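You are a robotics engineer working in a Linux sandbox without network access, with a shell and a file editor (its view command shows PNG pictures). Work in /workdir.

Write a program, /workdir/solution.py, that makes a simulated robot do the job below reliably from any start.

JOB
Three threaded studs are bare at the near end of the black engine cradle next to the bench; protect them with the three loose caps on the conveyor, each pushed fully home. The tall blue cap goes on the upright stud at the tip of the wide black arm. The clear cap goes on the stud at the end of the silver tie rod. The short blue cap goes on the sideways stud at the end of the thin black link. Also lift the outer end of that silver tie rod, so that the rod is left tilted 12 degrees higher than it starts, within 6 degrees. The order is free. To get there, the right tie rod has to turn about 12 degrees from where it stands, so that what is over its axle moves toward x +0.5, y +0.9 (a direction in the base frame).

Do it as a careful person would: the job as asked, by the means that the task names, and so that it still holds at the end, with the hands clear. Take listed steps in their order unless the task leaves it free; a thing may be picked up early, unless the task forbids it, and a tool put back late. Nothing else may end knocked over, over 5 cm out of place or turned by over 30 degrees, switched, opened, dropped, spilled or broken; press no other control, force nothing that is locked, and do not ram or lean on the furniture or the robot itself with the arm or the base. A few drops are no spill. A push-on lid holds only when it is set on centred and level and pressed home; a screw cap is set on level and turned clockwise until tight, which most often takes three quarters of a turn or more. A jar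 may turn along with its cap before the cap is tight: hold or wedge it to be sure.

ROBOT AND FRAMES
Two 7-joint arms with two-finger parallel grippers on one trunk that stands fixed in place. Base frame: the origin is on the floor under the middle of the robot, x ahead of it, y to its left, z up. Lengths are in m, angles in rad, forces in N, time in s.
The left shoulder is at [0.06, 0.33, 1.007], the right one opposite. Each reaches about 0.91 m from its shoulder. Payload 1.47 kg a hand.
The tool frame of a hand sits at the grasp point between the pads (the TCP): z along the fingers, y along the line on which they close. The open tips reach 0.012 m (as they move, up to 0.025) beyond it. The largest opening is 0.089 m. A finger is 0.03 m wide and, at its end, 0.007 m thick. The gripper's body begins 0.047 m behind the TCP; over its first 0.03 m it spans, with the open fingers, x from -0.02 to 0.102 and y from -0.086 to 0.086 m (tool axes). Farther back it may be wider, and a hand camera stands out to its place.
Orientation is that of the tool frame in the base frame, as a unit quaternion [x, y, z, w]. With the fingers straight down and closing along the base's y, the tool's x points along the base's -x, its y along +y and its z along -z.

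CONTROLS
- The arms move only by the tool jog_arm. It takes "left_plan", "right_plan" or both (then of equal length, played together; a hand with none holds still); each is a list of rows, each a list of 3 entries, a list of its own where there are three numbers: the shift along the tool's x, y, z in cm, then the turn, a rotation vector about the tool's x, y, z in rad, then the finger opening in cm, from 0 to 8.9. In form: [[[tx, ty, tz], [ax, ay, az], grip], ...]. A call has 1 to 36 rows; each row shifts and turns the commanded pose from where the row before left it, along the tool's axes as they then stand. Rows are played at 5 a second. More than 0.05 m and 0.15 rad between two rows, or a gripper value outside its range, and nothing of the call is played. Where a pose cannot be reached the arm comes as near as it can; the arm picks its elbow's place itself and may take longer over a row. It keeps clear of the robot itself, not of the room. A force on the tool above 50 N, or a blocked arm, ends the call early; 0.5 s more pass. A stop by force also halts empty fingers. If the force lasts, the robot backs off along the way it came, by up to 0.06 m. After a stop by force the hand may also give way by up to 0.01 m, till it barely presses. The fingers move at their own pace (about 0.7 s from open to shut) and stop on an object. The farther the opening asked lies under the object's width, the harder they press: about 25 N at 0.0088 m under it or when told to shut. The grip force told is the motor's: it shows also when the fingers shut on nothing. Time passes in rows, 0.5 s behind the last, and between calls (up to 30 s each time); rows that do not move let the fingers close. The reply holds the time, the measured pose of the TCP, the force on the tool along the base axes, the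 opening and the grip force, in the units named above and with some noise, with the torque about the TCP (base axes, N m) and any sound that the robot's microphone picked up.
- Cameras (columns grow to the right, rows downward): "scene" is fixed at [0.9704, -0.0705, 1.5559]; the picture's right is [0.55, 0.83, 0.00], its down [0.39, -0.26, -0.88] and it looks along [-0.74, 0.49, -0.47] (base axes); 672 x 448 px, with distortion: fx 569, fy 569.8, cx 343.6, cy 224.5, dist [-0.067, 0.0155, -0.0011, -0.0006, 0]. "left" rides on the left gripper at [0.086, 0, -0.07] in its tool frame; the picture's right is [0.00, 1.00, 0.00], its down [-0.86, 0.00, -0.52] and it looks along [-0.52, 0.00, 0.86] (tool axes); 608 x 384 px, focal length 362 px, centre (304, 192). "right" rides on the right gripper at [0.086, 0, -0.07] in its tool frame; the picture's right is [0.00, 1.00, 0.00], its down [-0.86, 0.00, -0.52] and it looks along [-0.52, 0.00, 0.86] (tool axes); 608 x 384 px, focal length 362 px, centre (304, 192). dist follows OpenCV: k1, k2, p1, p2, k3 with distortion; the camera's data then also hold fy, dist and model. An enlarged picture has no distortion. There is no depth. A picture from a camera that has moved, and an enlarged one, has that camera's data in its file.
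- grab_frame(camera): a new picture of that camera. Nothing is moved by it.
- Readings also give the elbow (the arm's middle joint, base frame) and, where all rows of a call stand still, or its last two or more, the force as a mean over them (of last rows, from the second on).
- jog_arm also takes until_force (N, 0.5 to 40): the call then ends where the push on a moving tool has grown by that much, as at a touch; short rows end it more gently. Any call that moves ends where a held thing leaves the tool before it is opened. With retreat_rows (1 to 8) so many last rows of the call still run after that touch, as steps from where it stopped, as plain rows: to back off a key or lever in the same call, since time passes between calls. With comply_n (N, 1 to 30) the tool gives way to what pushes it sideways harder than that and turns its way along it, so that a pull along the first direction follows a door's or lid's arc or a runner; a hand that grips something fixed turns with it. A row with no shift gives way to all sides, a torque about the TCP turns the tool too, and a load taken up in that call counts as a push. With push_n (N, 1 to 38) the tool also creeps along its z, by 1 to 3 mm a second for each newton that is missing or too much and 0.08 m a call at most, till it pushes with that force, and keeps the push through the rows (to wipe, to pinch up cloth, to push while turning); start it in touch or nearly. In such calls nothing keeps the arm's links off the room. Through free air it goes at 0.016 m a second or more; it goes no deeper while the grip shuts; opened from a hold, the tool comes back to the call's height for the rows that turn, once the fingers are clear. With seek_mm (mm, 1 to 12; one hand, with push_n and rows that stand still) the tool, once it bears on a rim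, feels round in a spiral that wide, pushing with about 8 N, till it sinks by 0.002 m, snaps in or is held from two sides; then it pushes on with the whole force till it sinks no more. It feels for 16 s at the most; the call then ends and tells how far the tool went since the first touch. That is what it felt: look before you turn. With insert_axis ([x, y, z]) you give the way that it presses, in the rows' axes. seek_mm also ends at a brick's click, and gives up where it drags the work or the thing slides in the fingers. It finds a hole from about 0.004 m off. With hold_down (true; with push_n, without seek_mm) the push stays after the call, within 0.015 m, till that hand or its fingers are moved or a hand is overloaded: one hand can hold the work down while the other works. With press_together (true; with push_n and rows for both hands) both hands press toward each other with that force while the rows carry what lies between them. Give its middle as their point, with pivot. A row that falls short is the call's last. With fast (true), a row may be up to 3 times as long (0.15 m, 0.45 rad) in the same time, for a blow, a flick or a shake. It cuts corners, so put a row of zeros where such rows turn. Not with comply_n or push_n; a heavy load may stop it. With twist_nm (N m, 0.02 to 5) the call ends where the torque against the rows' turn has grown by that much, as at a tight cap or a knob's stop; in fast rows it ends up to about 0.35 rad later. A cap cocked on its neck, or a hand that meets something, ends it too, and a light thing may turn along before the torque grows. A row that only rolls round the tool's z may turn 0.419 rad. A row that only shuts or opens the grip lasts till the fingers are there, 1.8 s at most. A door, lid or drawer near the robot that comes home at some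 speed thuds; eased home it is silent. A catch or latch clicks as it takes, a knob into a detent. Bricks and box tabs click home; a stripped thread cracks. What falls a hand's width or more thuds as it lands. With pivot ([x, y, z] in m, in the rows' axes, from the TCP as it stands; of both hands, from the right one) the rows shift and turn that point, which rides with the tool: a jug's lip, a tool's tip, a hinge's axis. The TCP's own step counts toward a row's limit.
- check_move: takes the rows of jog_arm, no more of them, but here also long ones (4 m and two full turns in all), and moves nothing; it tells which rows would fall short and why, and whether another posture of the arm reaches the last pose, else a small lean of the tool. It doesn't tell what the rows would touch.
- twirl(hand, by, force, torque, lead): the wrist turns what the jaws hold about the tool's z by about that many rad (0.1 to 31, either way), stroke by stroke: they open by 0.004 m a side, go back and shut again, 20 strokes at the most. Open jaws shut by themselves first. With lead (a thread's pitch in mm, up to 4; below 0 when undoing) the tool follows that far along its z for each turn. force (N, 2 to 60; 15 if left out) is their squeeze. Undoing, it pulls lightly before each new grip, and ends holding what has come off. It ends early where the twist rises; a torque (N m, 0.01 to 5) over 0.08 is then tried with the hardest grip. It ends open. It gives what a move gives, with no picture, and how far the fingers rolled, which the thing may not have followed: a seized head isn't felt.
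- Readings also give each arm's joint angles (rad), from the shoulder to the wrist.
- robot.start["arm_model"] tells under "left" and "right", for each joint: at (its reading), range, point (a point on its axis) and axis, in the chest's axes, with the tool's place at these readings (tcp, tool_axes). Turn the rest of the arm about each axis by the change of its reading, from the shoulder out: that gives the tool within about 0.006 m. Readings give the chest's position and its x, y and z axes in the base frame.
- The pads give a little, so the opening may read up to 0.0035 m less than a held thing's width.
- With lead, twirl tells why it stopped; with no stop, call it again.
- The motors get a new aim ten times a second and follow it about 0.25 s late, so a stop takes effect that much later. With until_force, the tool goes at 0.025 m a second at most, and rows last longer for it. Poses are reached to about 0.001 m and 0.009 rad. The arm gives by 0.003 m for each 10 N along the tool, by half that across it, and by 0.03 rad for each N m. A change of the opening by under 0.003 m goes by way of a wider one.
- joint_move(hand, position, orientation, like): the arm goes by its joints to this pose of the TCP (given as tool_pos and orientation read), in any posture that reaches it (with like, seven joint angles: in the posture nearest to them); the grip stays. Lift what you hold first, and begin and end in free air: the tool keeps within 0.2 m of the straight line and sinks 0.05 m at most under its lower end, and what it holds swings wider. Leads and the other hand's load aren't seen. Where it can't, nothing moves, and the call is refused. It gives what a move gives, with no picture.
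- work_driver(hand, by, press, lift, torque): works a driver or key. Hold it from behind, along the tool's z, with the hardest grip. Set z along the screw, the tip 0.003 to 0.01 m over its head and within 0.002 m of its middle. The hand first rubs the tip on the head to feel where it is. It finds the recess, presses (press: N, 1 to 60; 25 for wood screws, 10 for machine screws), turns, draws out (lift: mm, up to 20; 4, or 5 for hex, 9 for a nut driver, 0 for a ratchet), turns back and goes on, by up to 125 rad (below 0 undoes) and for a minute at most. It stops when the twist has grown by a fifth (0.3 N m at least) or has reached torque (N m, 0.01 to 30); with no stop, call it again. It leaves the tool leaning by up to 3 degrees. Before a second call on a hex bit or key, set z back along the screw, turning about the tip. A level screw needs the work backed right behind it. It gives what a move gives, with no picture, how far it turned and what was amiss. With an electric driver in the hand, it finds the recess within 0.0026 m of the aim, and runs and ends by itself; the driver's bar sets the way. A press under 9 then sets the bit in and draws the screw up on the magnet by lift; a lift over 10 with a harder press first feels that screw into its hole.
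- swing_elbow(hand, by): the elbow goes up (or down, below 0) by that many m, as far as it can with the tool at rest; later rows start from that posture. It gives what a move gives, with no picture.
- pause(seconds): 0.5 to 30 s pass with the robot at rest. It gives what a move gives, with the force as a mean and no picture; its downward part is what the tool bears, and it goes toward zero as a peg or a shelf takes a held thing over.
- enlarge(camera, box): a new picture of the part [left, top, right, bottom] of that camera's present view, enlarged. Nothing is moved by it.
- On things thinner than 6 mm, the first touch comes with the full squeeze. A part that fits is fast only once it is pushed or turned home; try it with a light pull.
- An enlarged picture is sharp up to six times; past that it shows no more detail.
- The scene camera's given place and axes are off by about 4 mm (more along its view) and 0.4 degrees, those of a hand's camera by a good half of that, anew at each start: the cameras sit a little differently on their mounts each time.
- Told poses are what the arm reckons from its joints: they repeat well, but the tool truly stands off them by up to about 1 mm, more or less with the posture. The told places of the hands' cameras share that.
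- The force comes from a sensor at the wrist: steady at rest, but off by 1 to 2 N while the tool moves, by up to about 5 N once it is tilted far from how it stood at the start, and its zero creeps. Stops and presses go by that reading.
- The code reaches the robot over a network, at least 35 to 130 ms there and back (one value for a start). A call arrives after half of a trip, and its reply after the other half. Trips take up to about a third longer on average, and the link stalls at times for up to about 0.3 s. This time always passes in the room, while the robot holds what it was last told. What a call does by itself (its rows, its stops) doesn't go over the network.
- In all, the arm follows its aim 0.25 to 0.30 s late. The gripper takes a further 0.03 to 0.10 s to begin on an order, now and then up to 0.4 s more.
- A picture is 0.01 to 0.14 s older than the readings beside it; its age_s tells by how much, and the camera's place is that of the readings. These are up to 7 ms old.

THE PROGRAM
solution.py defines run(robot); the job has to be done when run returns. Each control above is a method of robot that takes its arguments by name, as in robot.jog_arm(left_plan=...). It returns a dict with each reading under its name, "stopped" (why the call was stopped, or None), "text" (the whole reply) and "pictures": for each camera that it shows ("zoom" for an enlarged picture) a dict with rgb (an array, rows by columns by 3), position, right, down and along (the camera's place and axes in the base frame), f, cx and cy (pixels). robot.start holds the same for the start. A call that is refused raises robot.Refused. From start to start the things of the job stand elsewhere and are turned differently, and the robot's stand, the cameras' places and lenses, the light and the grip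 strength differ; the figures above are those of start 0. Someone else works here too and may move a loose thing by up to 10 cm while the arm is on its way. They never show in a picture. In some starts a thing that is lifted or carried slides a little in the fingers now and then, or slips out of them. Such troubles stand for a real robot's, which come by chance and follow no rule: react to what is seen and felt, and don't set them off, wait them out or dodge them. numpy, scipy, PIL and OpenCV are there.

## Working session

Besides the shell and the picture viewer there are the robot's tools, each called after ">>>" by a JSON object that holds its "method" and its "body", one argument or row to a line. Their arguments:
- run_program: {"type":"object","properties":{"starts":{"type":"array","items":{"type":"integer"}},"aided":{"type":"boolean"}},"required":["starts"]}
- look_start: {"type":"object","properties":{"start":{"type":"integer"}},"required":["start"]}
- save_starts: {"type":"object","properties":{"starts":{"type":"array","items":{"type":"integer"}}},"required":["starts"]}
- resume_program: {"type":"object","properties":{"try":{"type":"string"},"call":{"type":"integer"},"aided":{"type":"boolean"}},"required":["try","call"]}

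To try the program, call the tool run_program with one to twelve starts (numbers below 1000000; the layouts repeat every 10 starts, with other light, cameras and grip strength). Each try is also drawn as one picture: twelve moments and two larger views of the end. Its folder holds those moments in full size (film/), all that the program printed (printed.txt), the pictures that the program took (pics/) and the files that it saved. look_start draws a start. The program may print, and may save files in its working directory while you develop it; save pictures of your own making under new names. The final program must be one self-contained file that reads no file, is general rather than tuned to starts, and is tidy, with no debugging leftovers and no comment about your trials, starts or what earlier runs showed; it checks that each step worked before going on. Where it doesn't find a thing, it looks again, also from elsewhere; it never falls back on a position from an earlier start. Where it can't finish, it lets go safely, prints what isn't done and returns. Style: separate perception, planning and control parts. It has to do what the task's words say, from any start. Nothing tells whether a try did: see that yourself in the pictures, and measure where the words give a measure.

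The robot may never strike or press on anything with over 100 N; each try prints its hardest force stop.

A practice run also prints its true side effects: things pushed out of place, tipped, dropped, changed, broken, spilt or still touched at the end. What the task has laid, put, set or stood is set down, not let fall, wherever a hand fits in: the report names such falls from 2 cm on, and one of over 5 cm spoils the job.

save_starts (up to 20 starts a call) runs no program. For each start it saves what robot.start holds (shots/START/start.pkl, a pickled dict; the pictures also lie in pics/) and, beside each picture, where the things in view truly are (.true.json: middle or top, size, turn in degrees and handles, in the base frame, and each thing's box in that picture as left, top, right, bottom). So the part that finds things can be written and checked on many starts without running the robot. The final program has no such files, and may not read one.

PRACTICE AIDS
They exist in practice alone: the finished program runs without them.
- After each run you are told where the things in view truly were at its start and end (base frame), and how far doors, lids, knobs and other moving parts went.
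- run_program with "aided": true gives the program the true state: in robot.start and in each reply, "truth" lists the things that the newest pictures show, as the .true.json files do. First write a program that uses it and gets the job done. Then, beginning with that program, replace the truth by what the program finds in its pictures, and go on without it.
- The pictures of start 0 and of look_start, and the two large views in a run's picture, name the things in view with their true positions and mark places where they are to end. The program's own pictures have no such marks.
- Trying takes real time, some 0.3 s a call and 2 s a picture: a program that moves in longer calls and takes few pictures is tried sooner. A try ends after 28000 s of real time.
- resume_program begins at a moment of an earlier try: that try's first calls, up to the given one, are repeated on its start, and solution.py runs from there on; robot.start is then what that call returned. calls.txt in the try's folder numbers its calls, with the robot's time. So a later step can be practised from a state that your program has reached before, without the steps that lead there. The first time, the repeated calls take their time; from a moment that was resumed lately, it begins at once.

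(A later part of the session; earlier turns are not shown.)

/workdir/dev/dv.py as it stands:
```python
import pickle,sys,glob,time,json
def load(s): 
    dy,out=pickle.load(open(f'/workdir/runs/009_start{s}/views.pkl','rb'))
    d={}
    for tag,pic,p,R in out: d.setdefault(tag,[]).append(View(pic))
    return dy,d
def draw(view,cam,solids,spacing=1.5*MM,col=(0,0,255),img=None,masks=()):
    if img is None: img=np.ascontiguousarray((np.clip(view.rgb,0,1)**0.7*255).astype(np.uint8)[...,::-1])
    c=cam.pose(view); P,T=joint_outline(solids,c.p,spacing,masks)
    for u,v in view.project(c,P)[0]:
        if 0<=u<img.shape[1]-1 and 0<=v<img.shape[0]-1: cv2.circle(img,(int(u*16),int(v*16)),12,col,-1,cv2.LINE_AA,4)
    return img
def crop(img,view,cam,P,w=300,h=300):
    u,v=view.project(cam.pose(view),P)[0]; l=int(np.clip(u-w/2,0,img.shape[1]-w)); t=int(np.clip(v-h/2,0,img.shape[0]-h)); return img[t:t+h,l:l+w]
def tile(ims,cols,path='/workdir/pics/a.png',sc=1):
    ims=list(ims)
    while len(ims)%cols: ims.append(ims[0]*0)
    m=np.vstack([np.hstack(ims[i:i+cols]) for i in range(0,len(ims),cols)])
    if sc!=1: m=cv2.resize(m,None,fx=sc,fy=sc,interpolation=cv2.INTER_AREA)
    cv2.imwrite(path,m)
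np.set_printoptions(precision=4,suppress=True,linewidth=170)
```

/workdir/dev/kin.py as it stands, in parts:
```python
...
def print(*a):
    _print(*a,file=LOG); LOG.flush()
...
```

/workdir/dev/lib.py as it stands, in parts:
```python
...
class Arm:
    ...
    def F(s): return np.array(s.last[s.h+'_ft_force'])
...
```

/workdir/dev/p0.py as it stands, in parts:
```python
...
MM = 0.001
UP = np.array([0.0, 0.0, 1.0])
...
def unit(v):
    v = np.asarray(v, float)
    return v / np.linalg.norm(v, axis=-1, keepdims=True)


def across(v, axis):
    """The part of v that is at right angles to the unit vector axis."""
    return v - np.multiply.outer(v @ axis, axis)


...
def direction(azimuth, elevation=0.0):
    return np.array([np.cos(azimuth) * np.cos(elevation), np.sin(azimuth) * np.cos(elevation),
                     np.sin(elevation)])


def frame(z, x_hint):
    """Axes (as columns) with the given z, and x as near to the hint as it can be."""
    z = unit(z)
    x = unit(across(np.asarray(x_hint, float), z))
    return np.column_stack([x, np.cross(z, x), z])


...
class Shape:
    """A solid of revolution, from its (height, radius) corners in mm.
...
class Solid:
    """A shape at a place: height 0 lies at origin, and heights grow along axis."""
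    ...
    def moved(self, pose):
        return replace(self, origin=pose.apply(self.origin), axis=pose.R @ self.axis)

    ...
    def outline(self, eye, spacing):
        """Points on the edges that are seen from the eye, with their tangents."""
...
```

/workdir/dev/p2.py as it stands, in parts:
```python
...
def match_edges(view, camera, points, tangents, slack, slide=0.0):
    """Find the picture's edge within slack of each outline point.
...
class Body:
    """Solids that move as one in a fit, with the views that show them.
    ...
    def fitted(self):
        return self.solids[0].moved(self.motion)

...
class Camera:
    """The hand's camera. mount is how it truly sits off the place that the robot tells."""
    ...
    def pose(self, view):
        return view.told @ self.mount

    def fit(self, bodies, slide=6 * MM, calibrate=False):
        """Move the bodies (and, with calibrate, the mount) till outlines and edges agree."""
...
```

View /workdir/pics/a.png

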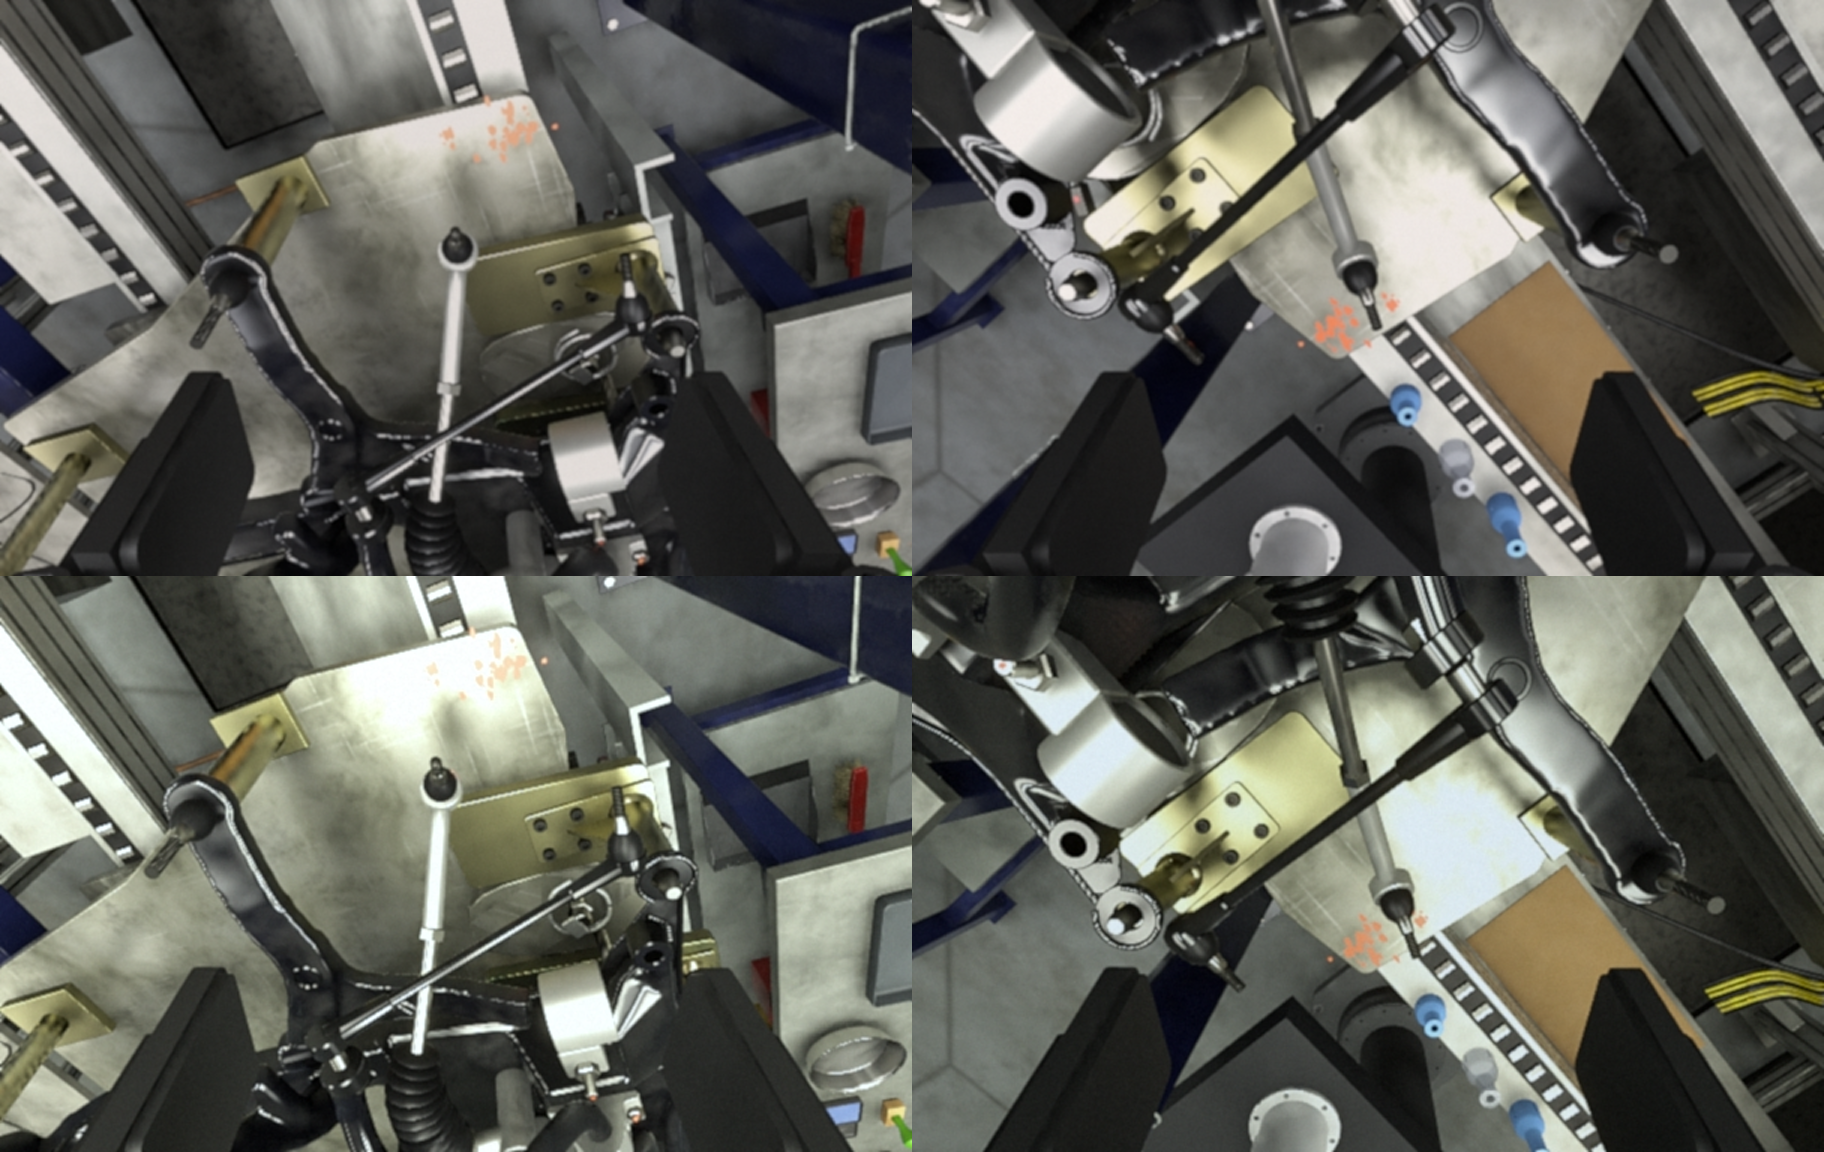

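View /workdir/pics/b.png

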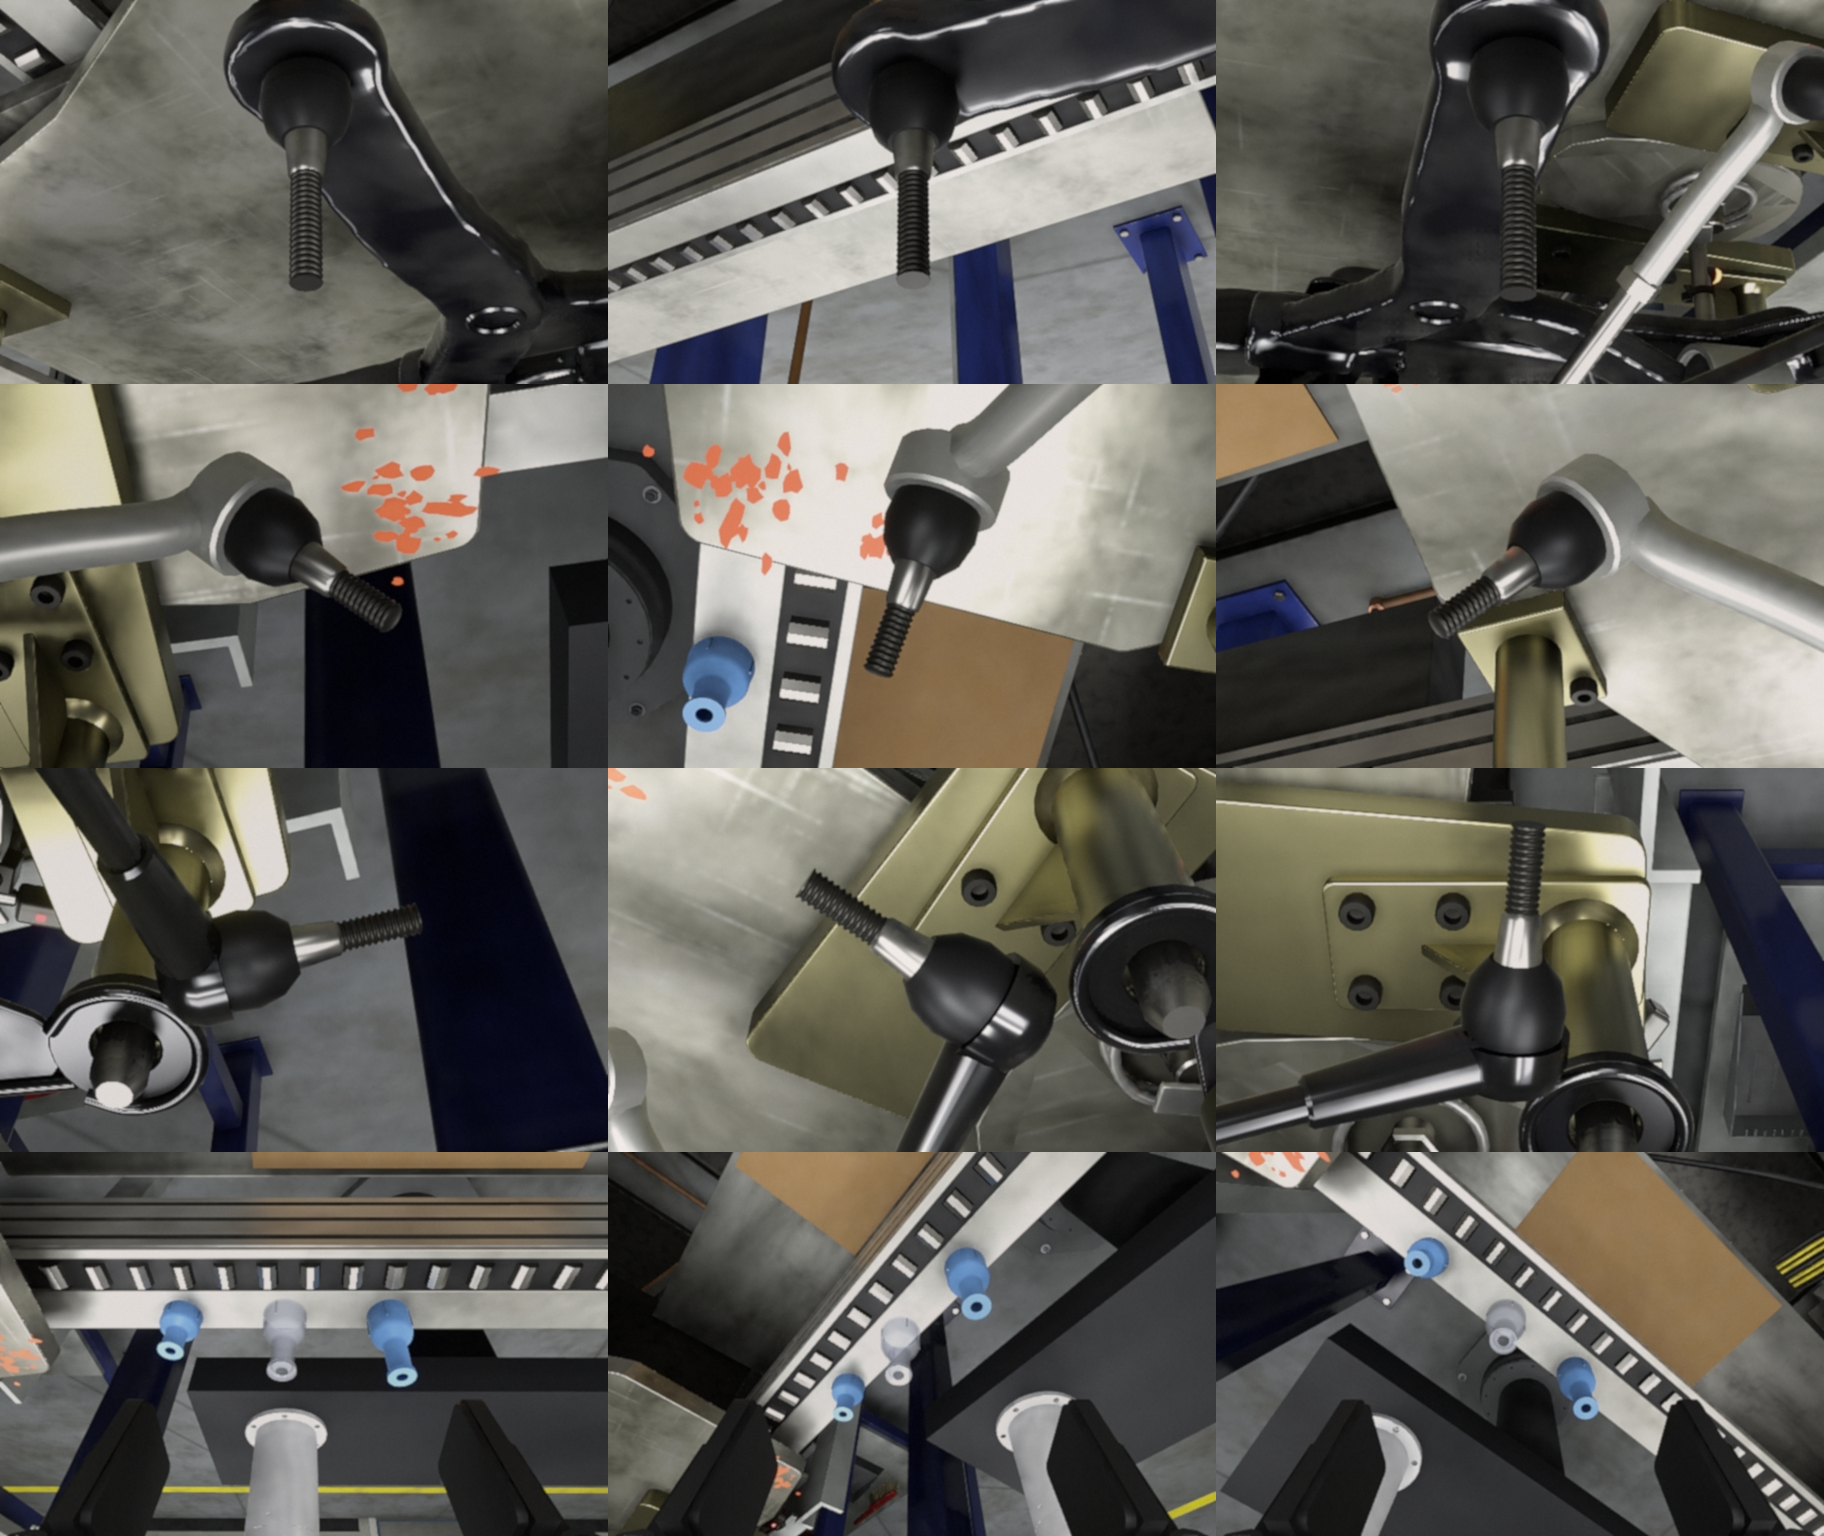

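```bash
cd /workdir/dev; cat > g3.py <<'E'
for f in ('p0.py','p2.py','dv.py'): exec(open(f).read())
import os
def stud(q):
    r0,h1,r1,h2,r2,h3,r3,t0,h4,t1,th,L=q[:12]
    c=[(0,r0),(h1,r1),(h2,r2),(h3,r3),(h3,t0),(h4,t1),(h4,th),(L,th)]
    rims=[(h3,t0),(L,th)]; blind=(-99,1)
    if len(q)>12:
        hb,rb,hc,rh,ht=q[12:]
        c=[(hb,rb),(hc,rh),(ht,rh),(ht,r0)]+c[1:]; blind=(0,0)
    return Shape(c,rims=rims,blind=blind)
def cap(q,L):
    r0,h1,r1,h2,r2,h3,n0,n1,ft,fr,hole=q
    return Shape([(0,r0),(h1,r1),(h2,r2),(h3,n0),(L-ft,n1),(L-ft,fr),(L,fr)],rims=[(0,r0),(L,fr),(L,hole)])
Q={'B':[13.5,6,15,13,13.5,20,8,6.5,33,5.3,4.6,71],
'T':[14,7,15,14,13,21,8,7,35,5.5,4.6,57,-18,17,-16,18.5,-1],
'L':[13.5,7,14.7,14,12.5,20,7.5,6.3,33,5,4.4,56,-14,10,-9,14,0],
'tall':[19.7,27,19,34,16.5,43,10,10,3,11.6,4.2],'clear':[20.8,26,20,33,17,41,10.5,10.5,3,12.2,5],'short':[19,17,18,22,15,28,9.5,9.5,3,11.1,4]}
if os.path.exists('Q.json'): Q=json.load(open('Q.json'))
LEN={'tall':78,'clear':72,'short':48}
mk=lambda k,q: cap(q,LEN[k]) if k in LEN else stud(q)
TR={'B':([0.575,0.533,1.027],[0,0,1]),'T':([0.414,0.607,0.9447],[-0.21,-0.7,0.69]),'L':([0.279,0.696,0.991],[-0.08,-0.98,-0.16])}
CP={'tall':0.22,'clear':0.32,'short':0.42}
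D={s:load(s) for s in (0,3,6,7,9,11)}
def fitall(shift):
    items={k:[] for k in Q}; res={k:[] for k in Q}
    for s,(dy,d) in D.items():
        cam=Camera()
        bodies={k:Body([Solid(mk(k,Q[k]),np.array(o)+dy,unit(a))],d[k],shift=shift) for k,(o,a) in TR.items()}
        for i,(k,y) in enumerate(CP.items()):
            bodies[k]=Body([Solid(mk(k,Q[k]),np.array([0.327,y,0.775])+dy,UP)],[d['Cz'][i]]+d['C2'],turn=0,shift=shift)
        cam.fit(list(bodies.values()),calibrate=True)
        for k,b in bodies.items():
            res[k].append(np.r_[(b.fitted.origin-b.solids[0].origin)*1000,b.fitted.axis,b.support])
            for v in b.views:
                f=cam.fit([Body([b.fitted],[v],shift=0.15*MM,turn=0)],slide=0)[0].fitted
                items[k].append((v,cam.pose(v),f))
    return items,res
def score(k,q,items):
    sh=mk(k,q); t=[]
    for v,c,f in items:
        e=match_edges(v,c,*replace(f,shape=sh).outline(c.p,1.0*MM),1.0*MM)
        t.append(np.mean(np.clip(e.strengths/0.4,0,1)*np.exp(-(e.misses/(0.5*MM))**2)))
    return np.mean(t)
if __name__=='__main__':
  for it,step in enumerate(eval(sys.argv[1])):
    items,res=fitall(0.15*MM if it<2 and len(sys.argv)>2 else 0.4*MM)
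    for k in Q:
        q=list(Q[k]); best=score(k,q,items[k])
        for i in range(len(q)):
            for sg in (1,-1):
                n=0
                while n<4:
                    q2=list(q); q2[i]=round(q2[i]+sg*step,2); sc=score(k,q2,items[k])
                    if sc>best+3e-4: best,q=sc,q2; n+=1
                    else: break
                if n: break
        Q[k]=q; print(it,k,q,round(best,3),flush=True)
    json.dump(Q,open('Q.json','w'))
  items,res=fitall(10*MM)
  for k in Q: print(k,np.mean(res[k],0).round(3),np.std(res[k],0).round(3))
  tile([crop(draw(v,Camera.__new__(Camera) if 0 else type('C',(),{'pose':lambda s,v,c=c:c})(),[f]),v,type('C',(),{'pose':lambda s,v,c=c:c})(),f.centre,280,300) for k in Q for v,c,f in items[k][3:6]],6)
E
rm -f Q.json; time python g3.py "[0.6,0.4,0.3,0.2]" a
```

```text
0 B [14.1, 6, 15, 13.6, 12.9, 20, 8, 6.5, 33.6, 5.3, 4.6, 69.8] 0.603
0 T [14, 5.8, 15, 13.4, 13, 21, 6.8, 7, 34.4, 4.3, 4.6, 54.6, -19.2, 17.6, -17.2, 18.5, -2.2] 0.517
0 L [13.5, 7, 14.7, 14, 12.5, 20, 6.9, 6.3, 34.2, 4.4, 4.4, 55.4, -14, 9.4, -6.6, 14, 0] 0.466
0 tall [19.7, 28.2, 19, 34.6, 16.5, 43, 10, 10, 4.2, 11.6, 4.2] 0.65
0 clear [20.8, 25.4, 20, 31.8, 17, 41, 10.5, 10.5, 4.2, 12.2, 5] 0.537
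0 short [19, 17.6, 18, 22, 15, 28.6, 9.5, 9.5, 3, 11.1, 4] 0.539
1 B [14.1, 6, 14.6, 14.0, 12.9, 19.6, 8, 6.9, 33.6, 5.3, 4.6, 69.8] 0.628
1 T [14, 5.4, 14.6, 13.8, 13, 21, 6.8, 7, 34.4, 4.3, 4.6, 54.2, -19.2, 17.6, -18.0, 18.5, -2.6] 0.569
1 L [13.5, 7.4, 14.7, 14.4, 12.5, 20, 6.5, 6.3, 34.2, 4.4, 4.4, 55.4, -13.6, 9.4, -6.6, 13.6, 0] 0.471
1 tall [20.1, 27.8, 19, 34.6, 16.5, 43, 10, 10, 4.2, 11.6, 4.6] 0.67
1 clear [21.2, 25.4, 20, 31.8, 17, 41, 10.5, 10.5, 4.2, 12.2, 5] 0.541
1 short [19.4, 17.2, 18, 22, 15, 29.0, 9.5, 9.5, 3, 11.1, 4] 0.563
2 B [14.1, 4.8, 14.6, 14.0, 12.9, 19.9, 8, 6.6, 33.6, 5.3, 4.6, 69.8] 0.699
2 T [13.7, 5.4, 14.6, 13.8, 13, 21, 7.1, 7, 34.4, 4.6, 4.6, 54.2, -19.2, 17.6, -18.3, 18.5, -2.6] 0.709
2 L [13.5, 6.2, 14.7, 14.4, 12.5, 20, 7.4, 6.9, 34.2, 4.4, 4.4, 55.4, -13.9, 9.4, -6.6, 13.6, 0] 0.583
2 tall [20.1, 27.5, 19, 34.3, 16.5, 42.7, 10, 10, 4.2, 11.9, 4.3] 0.758
2 clear [21.2, 24.8, 20, 31.8, 17, 41, 10.5, 10.5, 4.2, 12.2, 5] 0.642
2 short [19.4, 16.9, 18, 22, 15, 29.0, 9.5, 9.5, 2.7, 11.1, 4] 0.686
3 B [14.1, 4.6, 14.6, 14.0, 12.9, 20.1, 7.8, 6.6, 33.6, 5.3, 4.6, 69.8] 0.711
3 T [13.9, 5.4, 14.8, 13.6, 13, 21, 7.3, 7, 34.4, 4.6, 4.6, 54.2, -19.2, 17.6, -18.3, 18.5, -2.6] 0.713
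3 L [13.5, 5.6, 14.7, 14.2, 12.5, 20.2, 7.4, 7.1, 34.0, 4.4, 4.4, 55.4, -13.9, 9.4, -6.6, 13.6, -0.2] 0.614
3 tall [20.1, 27.5, 19, 34.3, 16.5, 42.7, 10.2, 10, 4.0, 11.9, 4.5] 0.77
3 clear [21.2, 24.8, 20, 31.8, 17, 41, 10.5, 10.5, 4.2, 12.4, 5] 0.643
3 short [19.4, 16.9, 18, 22, 15, 29.0, 9.5, 9.5, 2.7, 11.1, 4.2] 0.684
B [ 0.596 -0.626  0.642 -0.001 -0.004  1.     0.906] [0.704 1.011 0.398 0.002 0.002 0.    0.02 ]
T [ 0.542  0.116  1.108 -0.21  -0.696  0.687  0.861] [0.684 0.913 0.554 0.001 0.001 0.001 0.01 ]
L [ 1.177 -0.023  0.214 -0.077 -0.986 -0.148  0.801] [0.766 0.77  0.602 0.002 0.    0.002 0.012]
tall [0.523 0.013 0.239 0.    0.    1.    0.884] [0.605 0.726 0.477 0.    0.    0.    0.016]
clear [ 0.513 -0.482  0.545  0.     0.     1.     0.807] [0.555 0.705 0.468 0.    0.    0.    0.021]
short [ 0.43  -0.783  0.465  0.    -0.     1.     0.861] [0.46  0.747 0.48  0.    0.    0.    0.019]
real	1m22.083s
user	1m37.173s
sys	0m1.165s
```

View /workdir/pics/a.png

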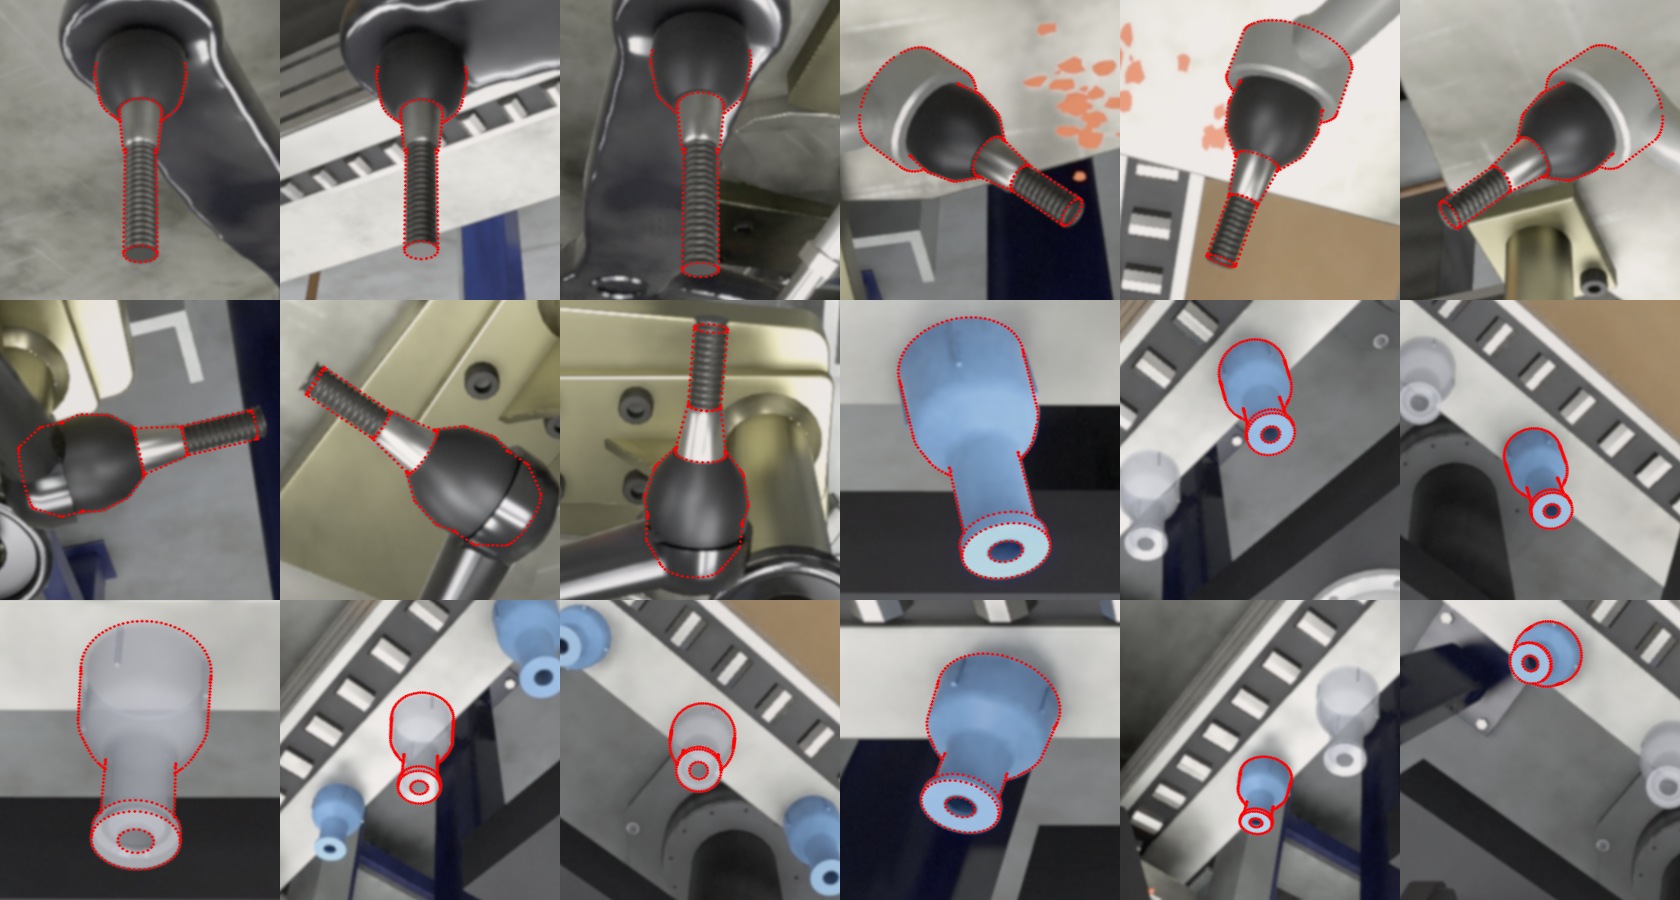

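```bash
cd /workdir/dev; python - <<'E'
import json
Q=json.load(open('Q.json')); Q['L'][11]=57.6; Q['L'][12:]=[-16,10,-9,14.2,-0.2]; Q['T'][11]=55.2; Q['B'][11]=70.2
json.dump(Q,open('Q.json','w'))
E
python g3.py "[0.3,0.2]"
cat > g4.py <<'E'
exec(open('g3.py').read().split("if __name__")[0])
hinge=np.array([0.505,0.795,1.077]); lh=np.array([0.537,0.702,1.109])
ims=[]
for s,(dy,d) in D.items():
    cam=Camera()
    bodies={k:Body([Solid(mk(k,Q[k]),np.array(o)+dy,unit(a))],d[k]) for k,(o,a) in TR.items()}
    cam.fit(list(bodies.values()),calibrate=True)
    T=bodies['T'].fitted; L=bodies['L'].fitted
    ball=T.at(-0.010); lb=L.at(-0.007)
    rod=Solid(Shape([(28,8.9),(120,8.9)],blind=(-99,29)),ball,unit(hinge+dy-ball))
    rod2=Solid(Shape([(135,6.3),(225,6.3)],blind=(-99,136)),ball,unit(hinge+dy-ball))
    link=Solid(Shape([(20,9),(62,8),(62,5.6),(210,5.6)],blind=(-99,21)),lb,unit(lh+dy-lb))
    b=cam.fit([Body([rod],d['T']+d['S'],shift=[.005,.005,1e-5],turn=[.03,.03,0],axes=frame(rod.axis,UP)),Body([link],d['L']+d['S'],shift=[.005,.005,1e-5],turn=[.03,.03,0],axes=frame(link.axis,UP))])
    r,l=b[0].fitted,b[1].fitted
    print(s,'rod',r.origin-T.origin,r.axis,across(hinge+dy-r.origin,r.axis)*1000,np.round(b[0].supports,2),'link',l.origin-L.origin,l.axis,np.round(b[1].supports,2))
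    print('    rel',T.origin-bodies['B'].fitted.origin,L.origin-bodies['B'].fitted.origin)
    if s==3:
        ims=[draw(v,cam,[r,rod2.moved(b[0].motion),l,T,L],3*MM) for v in d['S']+d['T'][:2]+d['L'][::2]]
tile(ims,3)
E
python g4.py
```

```text
0 B [14.1, 4.6, 14.6, 14.3, 12.9, 20.4, 7.8, 6.6, 33.6, 5.3, 4.6, 69.9] 0.71
0 T [13.9, 6.0, 14.8, 13.6, 13, 21, 7.3, 7, 34.4, 4.6, 4.6, 54.6, -19.2, 17.6, -18.3, 18.5, -2.6] 0.71
0 L [14.1, 5.6, 14.7, 14.2, 12.5, 20.2, 7.4, 7.1, 34.0, 4.4, 4.4, 57.6, -16.3, 10, -9, 14.2, -0.5] 0.608
0 tall [20.1, 27.5, 19, 34.3, 16.5, 42.7, 10.2, 10, 3.7, 11.9, 4.5] 0.772
0 clear [21.2, 24.8, 20, 31.8, 17, 41, 10.5, 10.2, 3.9, 12.4, 5] 0.657
0 short [19.4, 16.9, 18, 22, 15, 29.0, 9.5, 9.5, 2.7, 11.1, 4.2] 0.684
1 B [14.1, 4.4, 14.6, 14.3, 12.9, 20.4, 7.6, 6.6, 33.8, 5.3, 4.6, 69.9] 0.722
1 T [13.9, 6.0, 14.8, 13.6, 13, 21, 7.3, 7, 34.6, 4.6, 4.6, 54.4, -19.2, 17.6, -18.3, 18.5, -2.6] 0.716
1 L [14.1, 5.6, 14.7, 14.2, 12.5, 20.2, 7.4, 7.1, 34.0, 4.4, 4.4, 57.6, -16.3, 10, -9, 14.2, -0.5] 0.618
1 tall [20.1, 27.5, 19, 34.3, 16.7, 42.7, 10.2, 10, 3.7, 11.9, 4.5] 0.773
1 clear [21.2, 24.8, 20, 31.8, 17, 41, 10.5, 10.2, 3.9, 12.4, 5] 0.66
1 short [19.4, 16.9, 18, 22, 15, 29.0, 9.5, 9.5, 2.7, 11.3, 4.2] 0.685
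B [ 0.608 -0.709  0.356 -0.002 -0.003  1.     0.906] [0.698 1.016 0.419 0.002 0.002 0.    0.021]
T [ 0.555  0.156  0.734 -0.209 -0.694  0.689  0.864] [0.682 0.916 0.566 0.001 0.001 0.001 0.011]
L [ 1.206 -0.028  0.02  -0.077 -0.985 -0.151  0.788] [0.778 0.755 0.651 0.002 0.    0.003 0.016]
tall [ 0.554 -0.001  0.042 -0.     0.     1.     0.886] [0.577 0.726 0.478 0.    0.    0.    0.017]
clear [ 0.519 -0.464  0.325  0.    -0.     1.     0.811] [0.527 0.705 0.464 0.    0.    0.    0.02 ]
short [ 0.394 -0.678  0.057  0.    -0.     1.     0.858] [0.429 0.761 0.461 0.    0.    0.    0.012]
0 rod [ 0.0014  0.007  -0.0062] [0.351  0.7819 0.5151] [  3.3805 -10.0514  12.9539] [0.95 0.81 0.76 0.64 0.68] link [ 0.0017  0.0098 -0.0013] [ 0.9235 -0.0083  0.3834] [0.76 0.86 0.62 0.27 0.45]
    rel [-0.1611  0.0748 -0.082 ] [-0.2955  0.1636 -0.0367]
3 rod [ 0.0017  0.0069 -0.0063] [0.3528 0.7835 0.5115] [  2.5976 -10.1381  13.7374] [0.94 0.79 0.83 0.52 0.69] link [ 0.0016  0.0094 -0.0013] [ 0.9093 -0.0082  0.4161] [0.72 0.87 0.59 0.43 0.48]
    rel [-0.1611  0.075  -0.0819] [-0.2955  0.1636 -0.0365]
6 rod [ 0.001   0.0069 -0.0058] [0.3566 0.7842 0.5078] [ 4.1956 -9.9532 12.4246] [0.96 0.74 0.8  0.31 0.7 ] link [-0.0006  0.0063  0.0036] [ 0.9152 -0.0088  0.4029] [0.72 0.81 0.59 0.33 0.57]
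    rel [-0.161   0.0745 -0.0814] [-0.2954  0.1634 -0.0355]
7 rod [ 0.0016  0.0067 -0.0059] [0.356  0.7842 0.5082] [ 1.103  -8.7721 12.763 ] [0.96 0.75 0.81 0.4  0.75] link [-0.001   0.0056  0.0045] [0.9222 0.0042 0.3866] [0.67 0.8  0.61 0.33 0.42]
    rel [-0.1606  0.0749 -0.0816] [-0.2947  0.1642 -0.0361]
9 rod [ 0.0015  0.0068 -0.006 ] [0.3582 0.7816 0.5107] [  1.5733 -10.187   14.4871] [0.94 0.79 0.9  0.37 0.69] link [ 0.0023  0.0099 -0.0027] [ 0.9    -0.0121  0.4356] [0.71 0.91 0.66 0.4  0.43]
    rel [-0.1612  0.0748 -0.0824] [-0.2957  0.1636 -0.0369]
11 rod [ 0.0014  0.0066 -0.0057] [0.3528 0.7884 0.504 ] [  2.9569 -10.2537  13.9692] [0.96 0.84 0.91 0.55 0.65] link [ 0.0013  0.0088 -0.0005] [ 0.9213 -0.009   0.3889] [0.8  0.9  0.66 0.34 0.48]
    rel [-0.1611  0.0747 -0.0817] [-0.2956  0.1635 -0.0359]
```

View /workdir/pics/a.png

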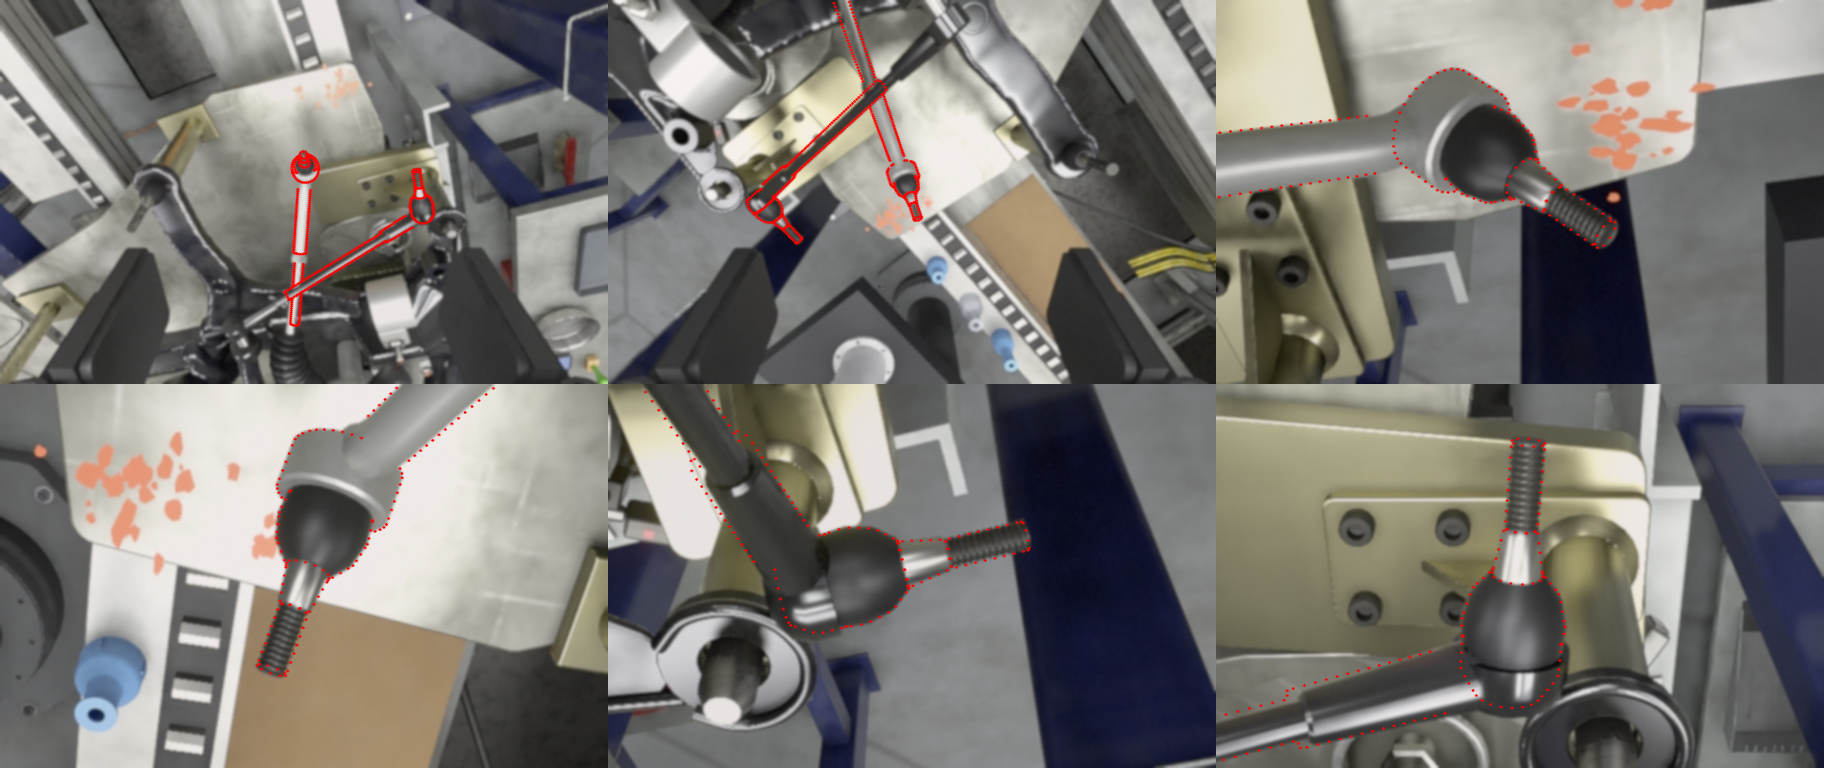

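```bash
cd /workdir/dev; cat > g4.py <<'E'
exec(open('g3.py').read().split("if __name__")[0])
from scipy.optimize import minimize
data=[]
for s,(dy,d) in D.items():
    cam=Camera()
    bodies={k:Body([Solid(mk(k,Q[k]),np.array(o)+dy,unit(a))],d[k]+d['S']) for k,(o,a) in TR.items()}
    cam.fit(list(bodies.values()),calibrate=True)
    data.append((cam,d,bodies['T'].fitted,bodies['L'].fitted,bodies['B'].fitted))
def rod(q,T):
    u=direction(*np.radians(q[:2])); F=frame(u,UP)
    return Solid(Shape([(30,q[4]),(q[6],q[4]),(q[6],q[5]),(220,q[5])],blind=(-99,31)),T.origin+np.array([2.1,7,-6.9])*MM+F@[q[2],q[3],0]*MM,u)
def link(q,L):
    u=direction(*np.radians(q[:2])); F=frame(u,UP)
    return Solid(Shape([(20,q[4]),(q[6],q[7]),(q[6],q[5]),(200,q[5])],blind=(-99,21)),L.origin+np.array([0.5,7,1])*MM+F@[q[2],q[3],0]*MM,u)
def sc(q,f,i,tags,sig):
    t=[]
    for row in data[::1]:
        cam,d=row[:2]; s=f(q,row[i])
        for v in sum([d[x] for x in tags],[]):
            c=cam.pose(v); e=match_edges(v,c,*s.outline(c.p,3*MM),sig*1.5*MM)
            if e is not None: t.append(np.mean(np.clip(e.strengths/0.4,0,1)*np.exp(-(e.misses/(sig*MM))**2)))
    return np.mean(t)
R={}
for f,i,tags,q in ((rod,2,'TS',[65,33,0,0,9.3,6.5,125]),(link,3,'LS',[0.5,24,0,0,9,5.8,62,8])):
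    q=np.array(q,float)
    for sig,step in ((2.5,1),(1.5,0.6),(1,0.4),(0.7,0.25),(0.7,0.15)):
        best=sc(q,f,i,tags,sig)
        for rep in range(2):
          for e in list(np.eye(len(q)))+[np.r_[0,0.6,-1,0,np.zeros(len(q)-4)],np.r_[0.6,0,0,1,np.zeros(len(q)-4)],np.r_[0.6,0,0,-1,np.zeros(len(q)-4)]]:
            for sg in (1,-1):
                while True:
                    q2=q+sg*step*e*np.where(np.arange(len(q))==6,4,1); x=sc(q2,f,i,tags,sig)
                    if x>best+2e-4: best,q=x,q2
                    else: break
        print(q,best,flush=True)
    s=f(q,data[0][i]); print(s.origin-data[0][i].origin,s.axis); R[i]=q
    if i==2: print('hinge off',across(np.array([0.505,0.795,1.077])-(s.origin-data[0][2].origin+TR['T'][0]),s.axis))
cam,d,T,L,B=data[1]
tile([draw(v,cam,[rod(R[2],T),link(R[3],L),T,L],3*MM) for v in d['S']+d['T'][:2]+d['L'][::2]],3)
E
time python g4.py
```

```text
[ 65.4  30.4   1.   -1.    8.3   8.5 121. ] 0.8531177249606545
[ 65.76  30.4    1.    -0.4    8.9    9.1  121.  ] 0.7754604803397877
[ 66.4   30.16   1.4    0.     8.9    8.7  121.  ] 0.7060051068103459
[ 66.25  30.16   1.4   -0.25   8.9    8.7  121.  ] 0.6299605018973068
[ 66.1   30.16   1.4   -0.25   8.75   8.7  121.6 ] 0.6443513979218508
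[ 0.0016  0.0065 -0.0057] [0.3503 0.7905 0.5024]
hinge off [ 0.0039 -0.0115  0.0153]
[ 0.5 25.   1.   0.   9.   2.8 58.   8. ] 0.8629835606183607
[ 0.5 25.   1.   0.   9.   2.8 58.   7.4] 0.7791559263338889
[ 0.1 25.   1.   0.   9.4  2.8 59.6  7. ] 0.7050761132936045
[ 0.1  25.    1.    0.    9.15  2.8  59.6   7.  ] 0.6143996662927844
[ 0.25 24.85  1.    0.    9.3   2.8  59.6   6.85] 0.6231197049139895
[0.0001 0.007  0.0019] [0.9074 0.004  0.4202]
real	0m33.168s
user	0m35.767s
sys	0m0.677s
```

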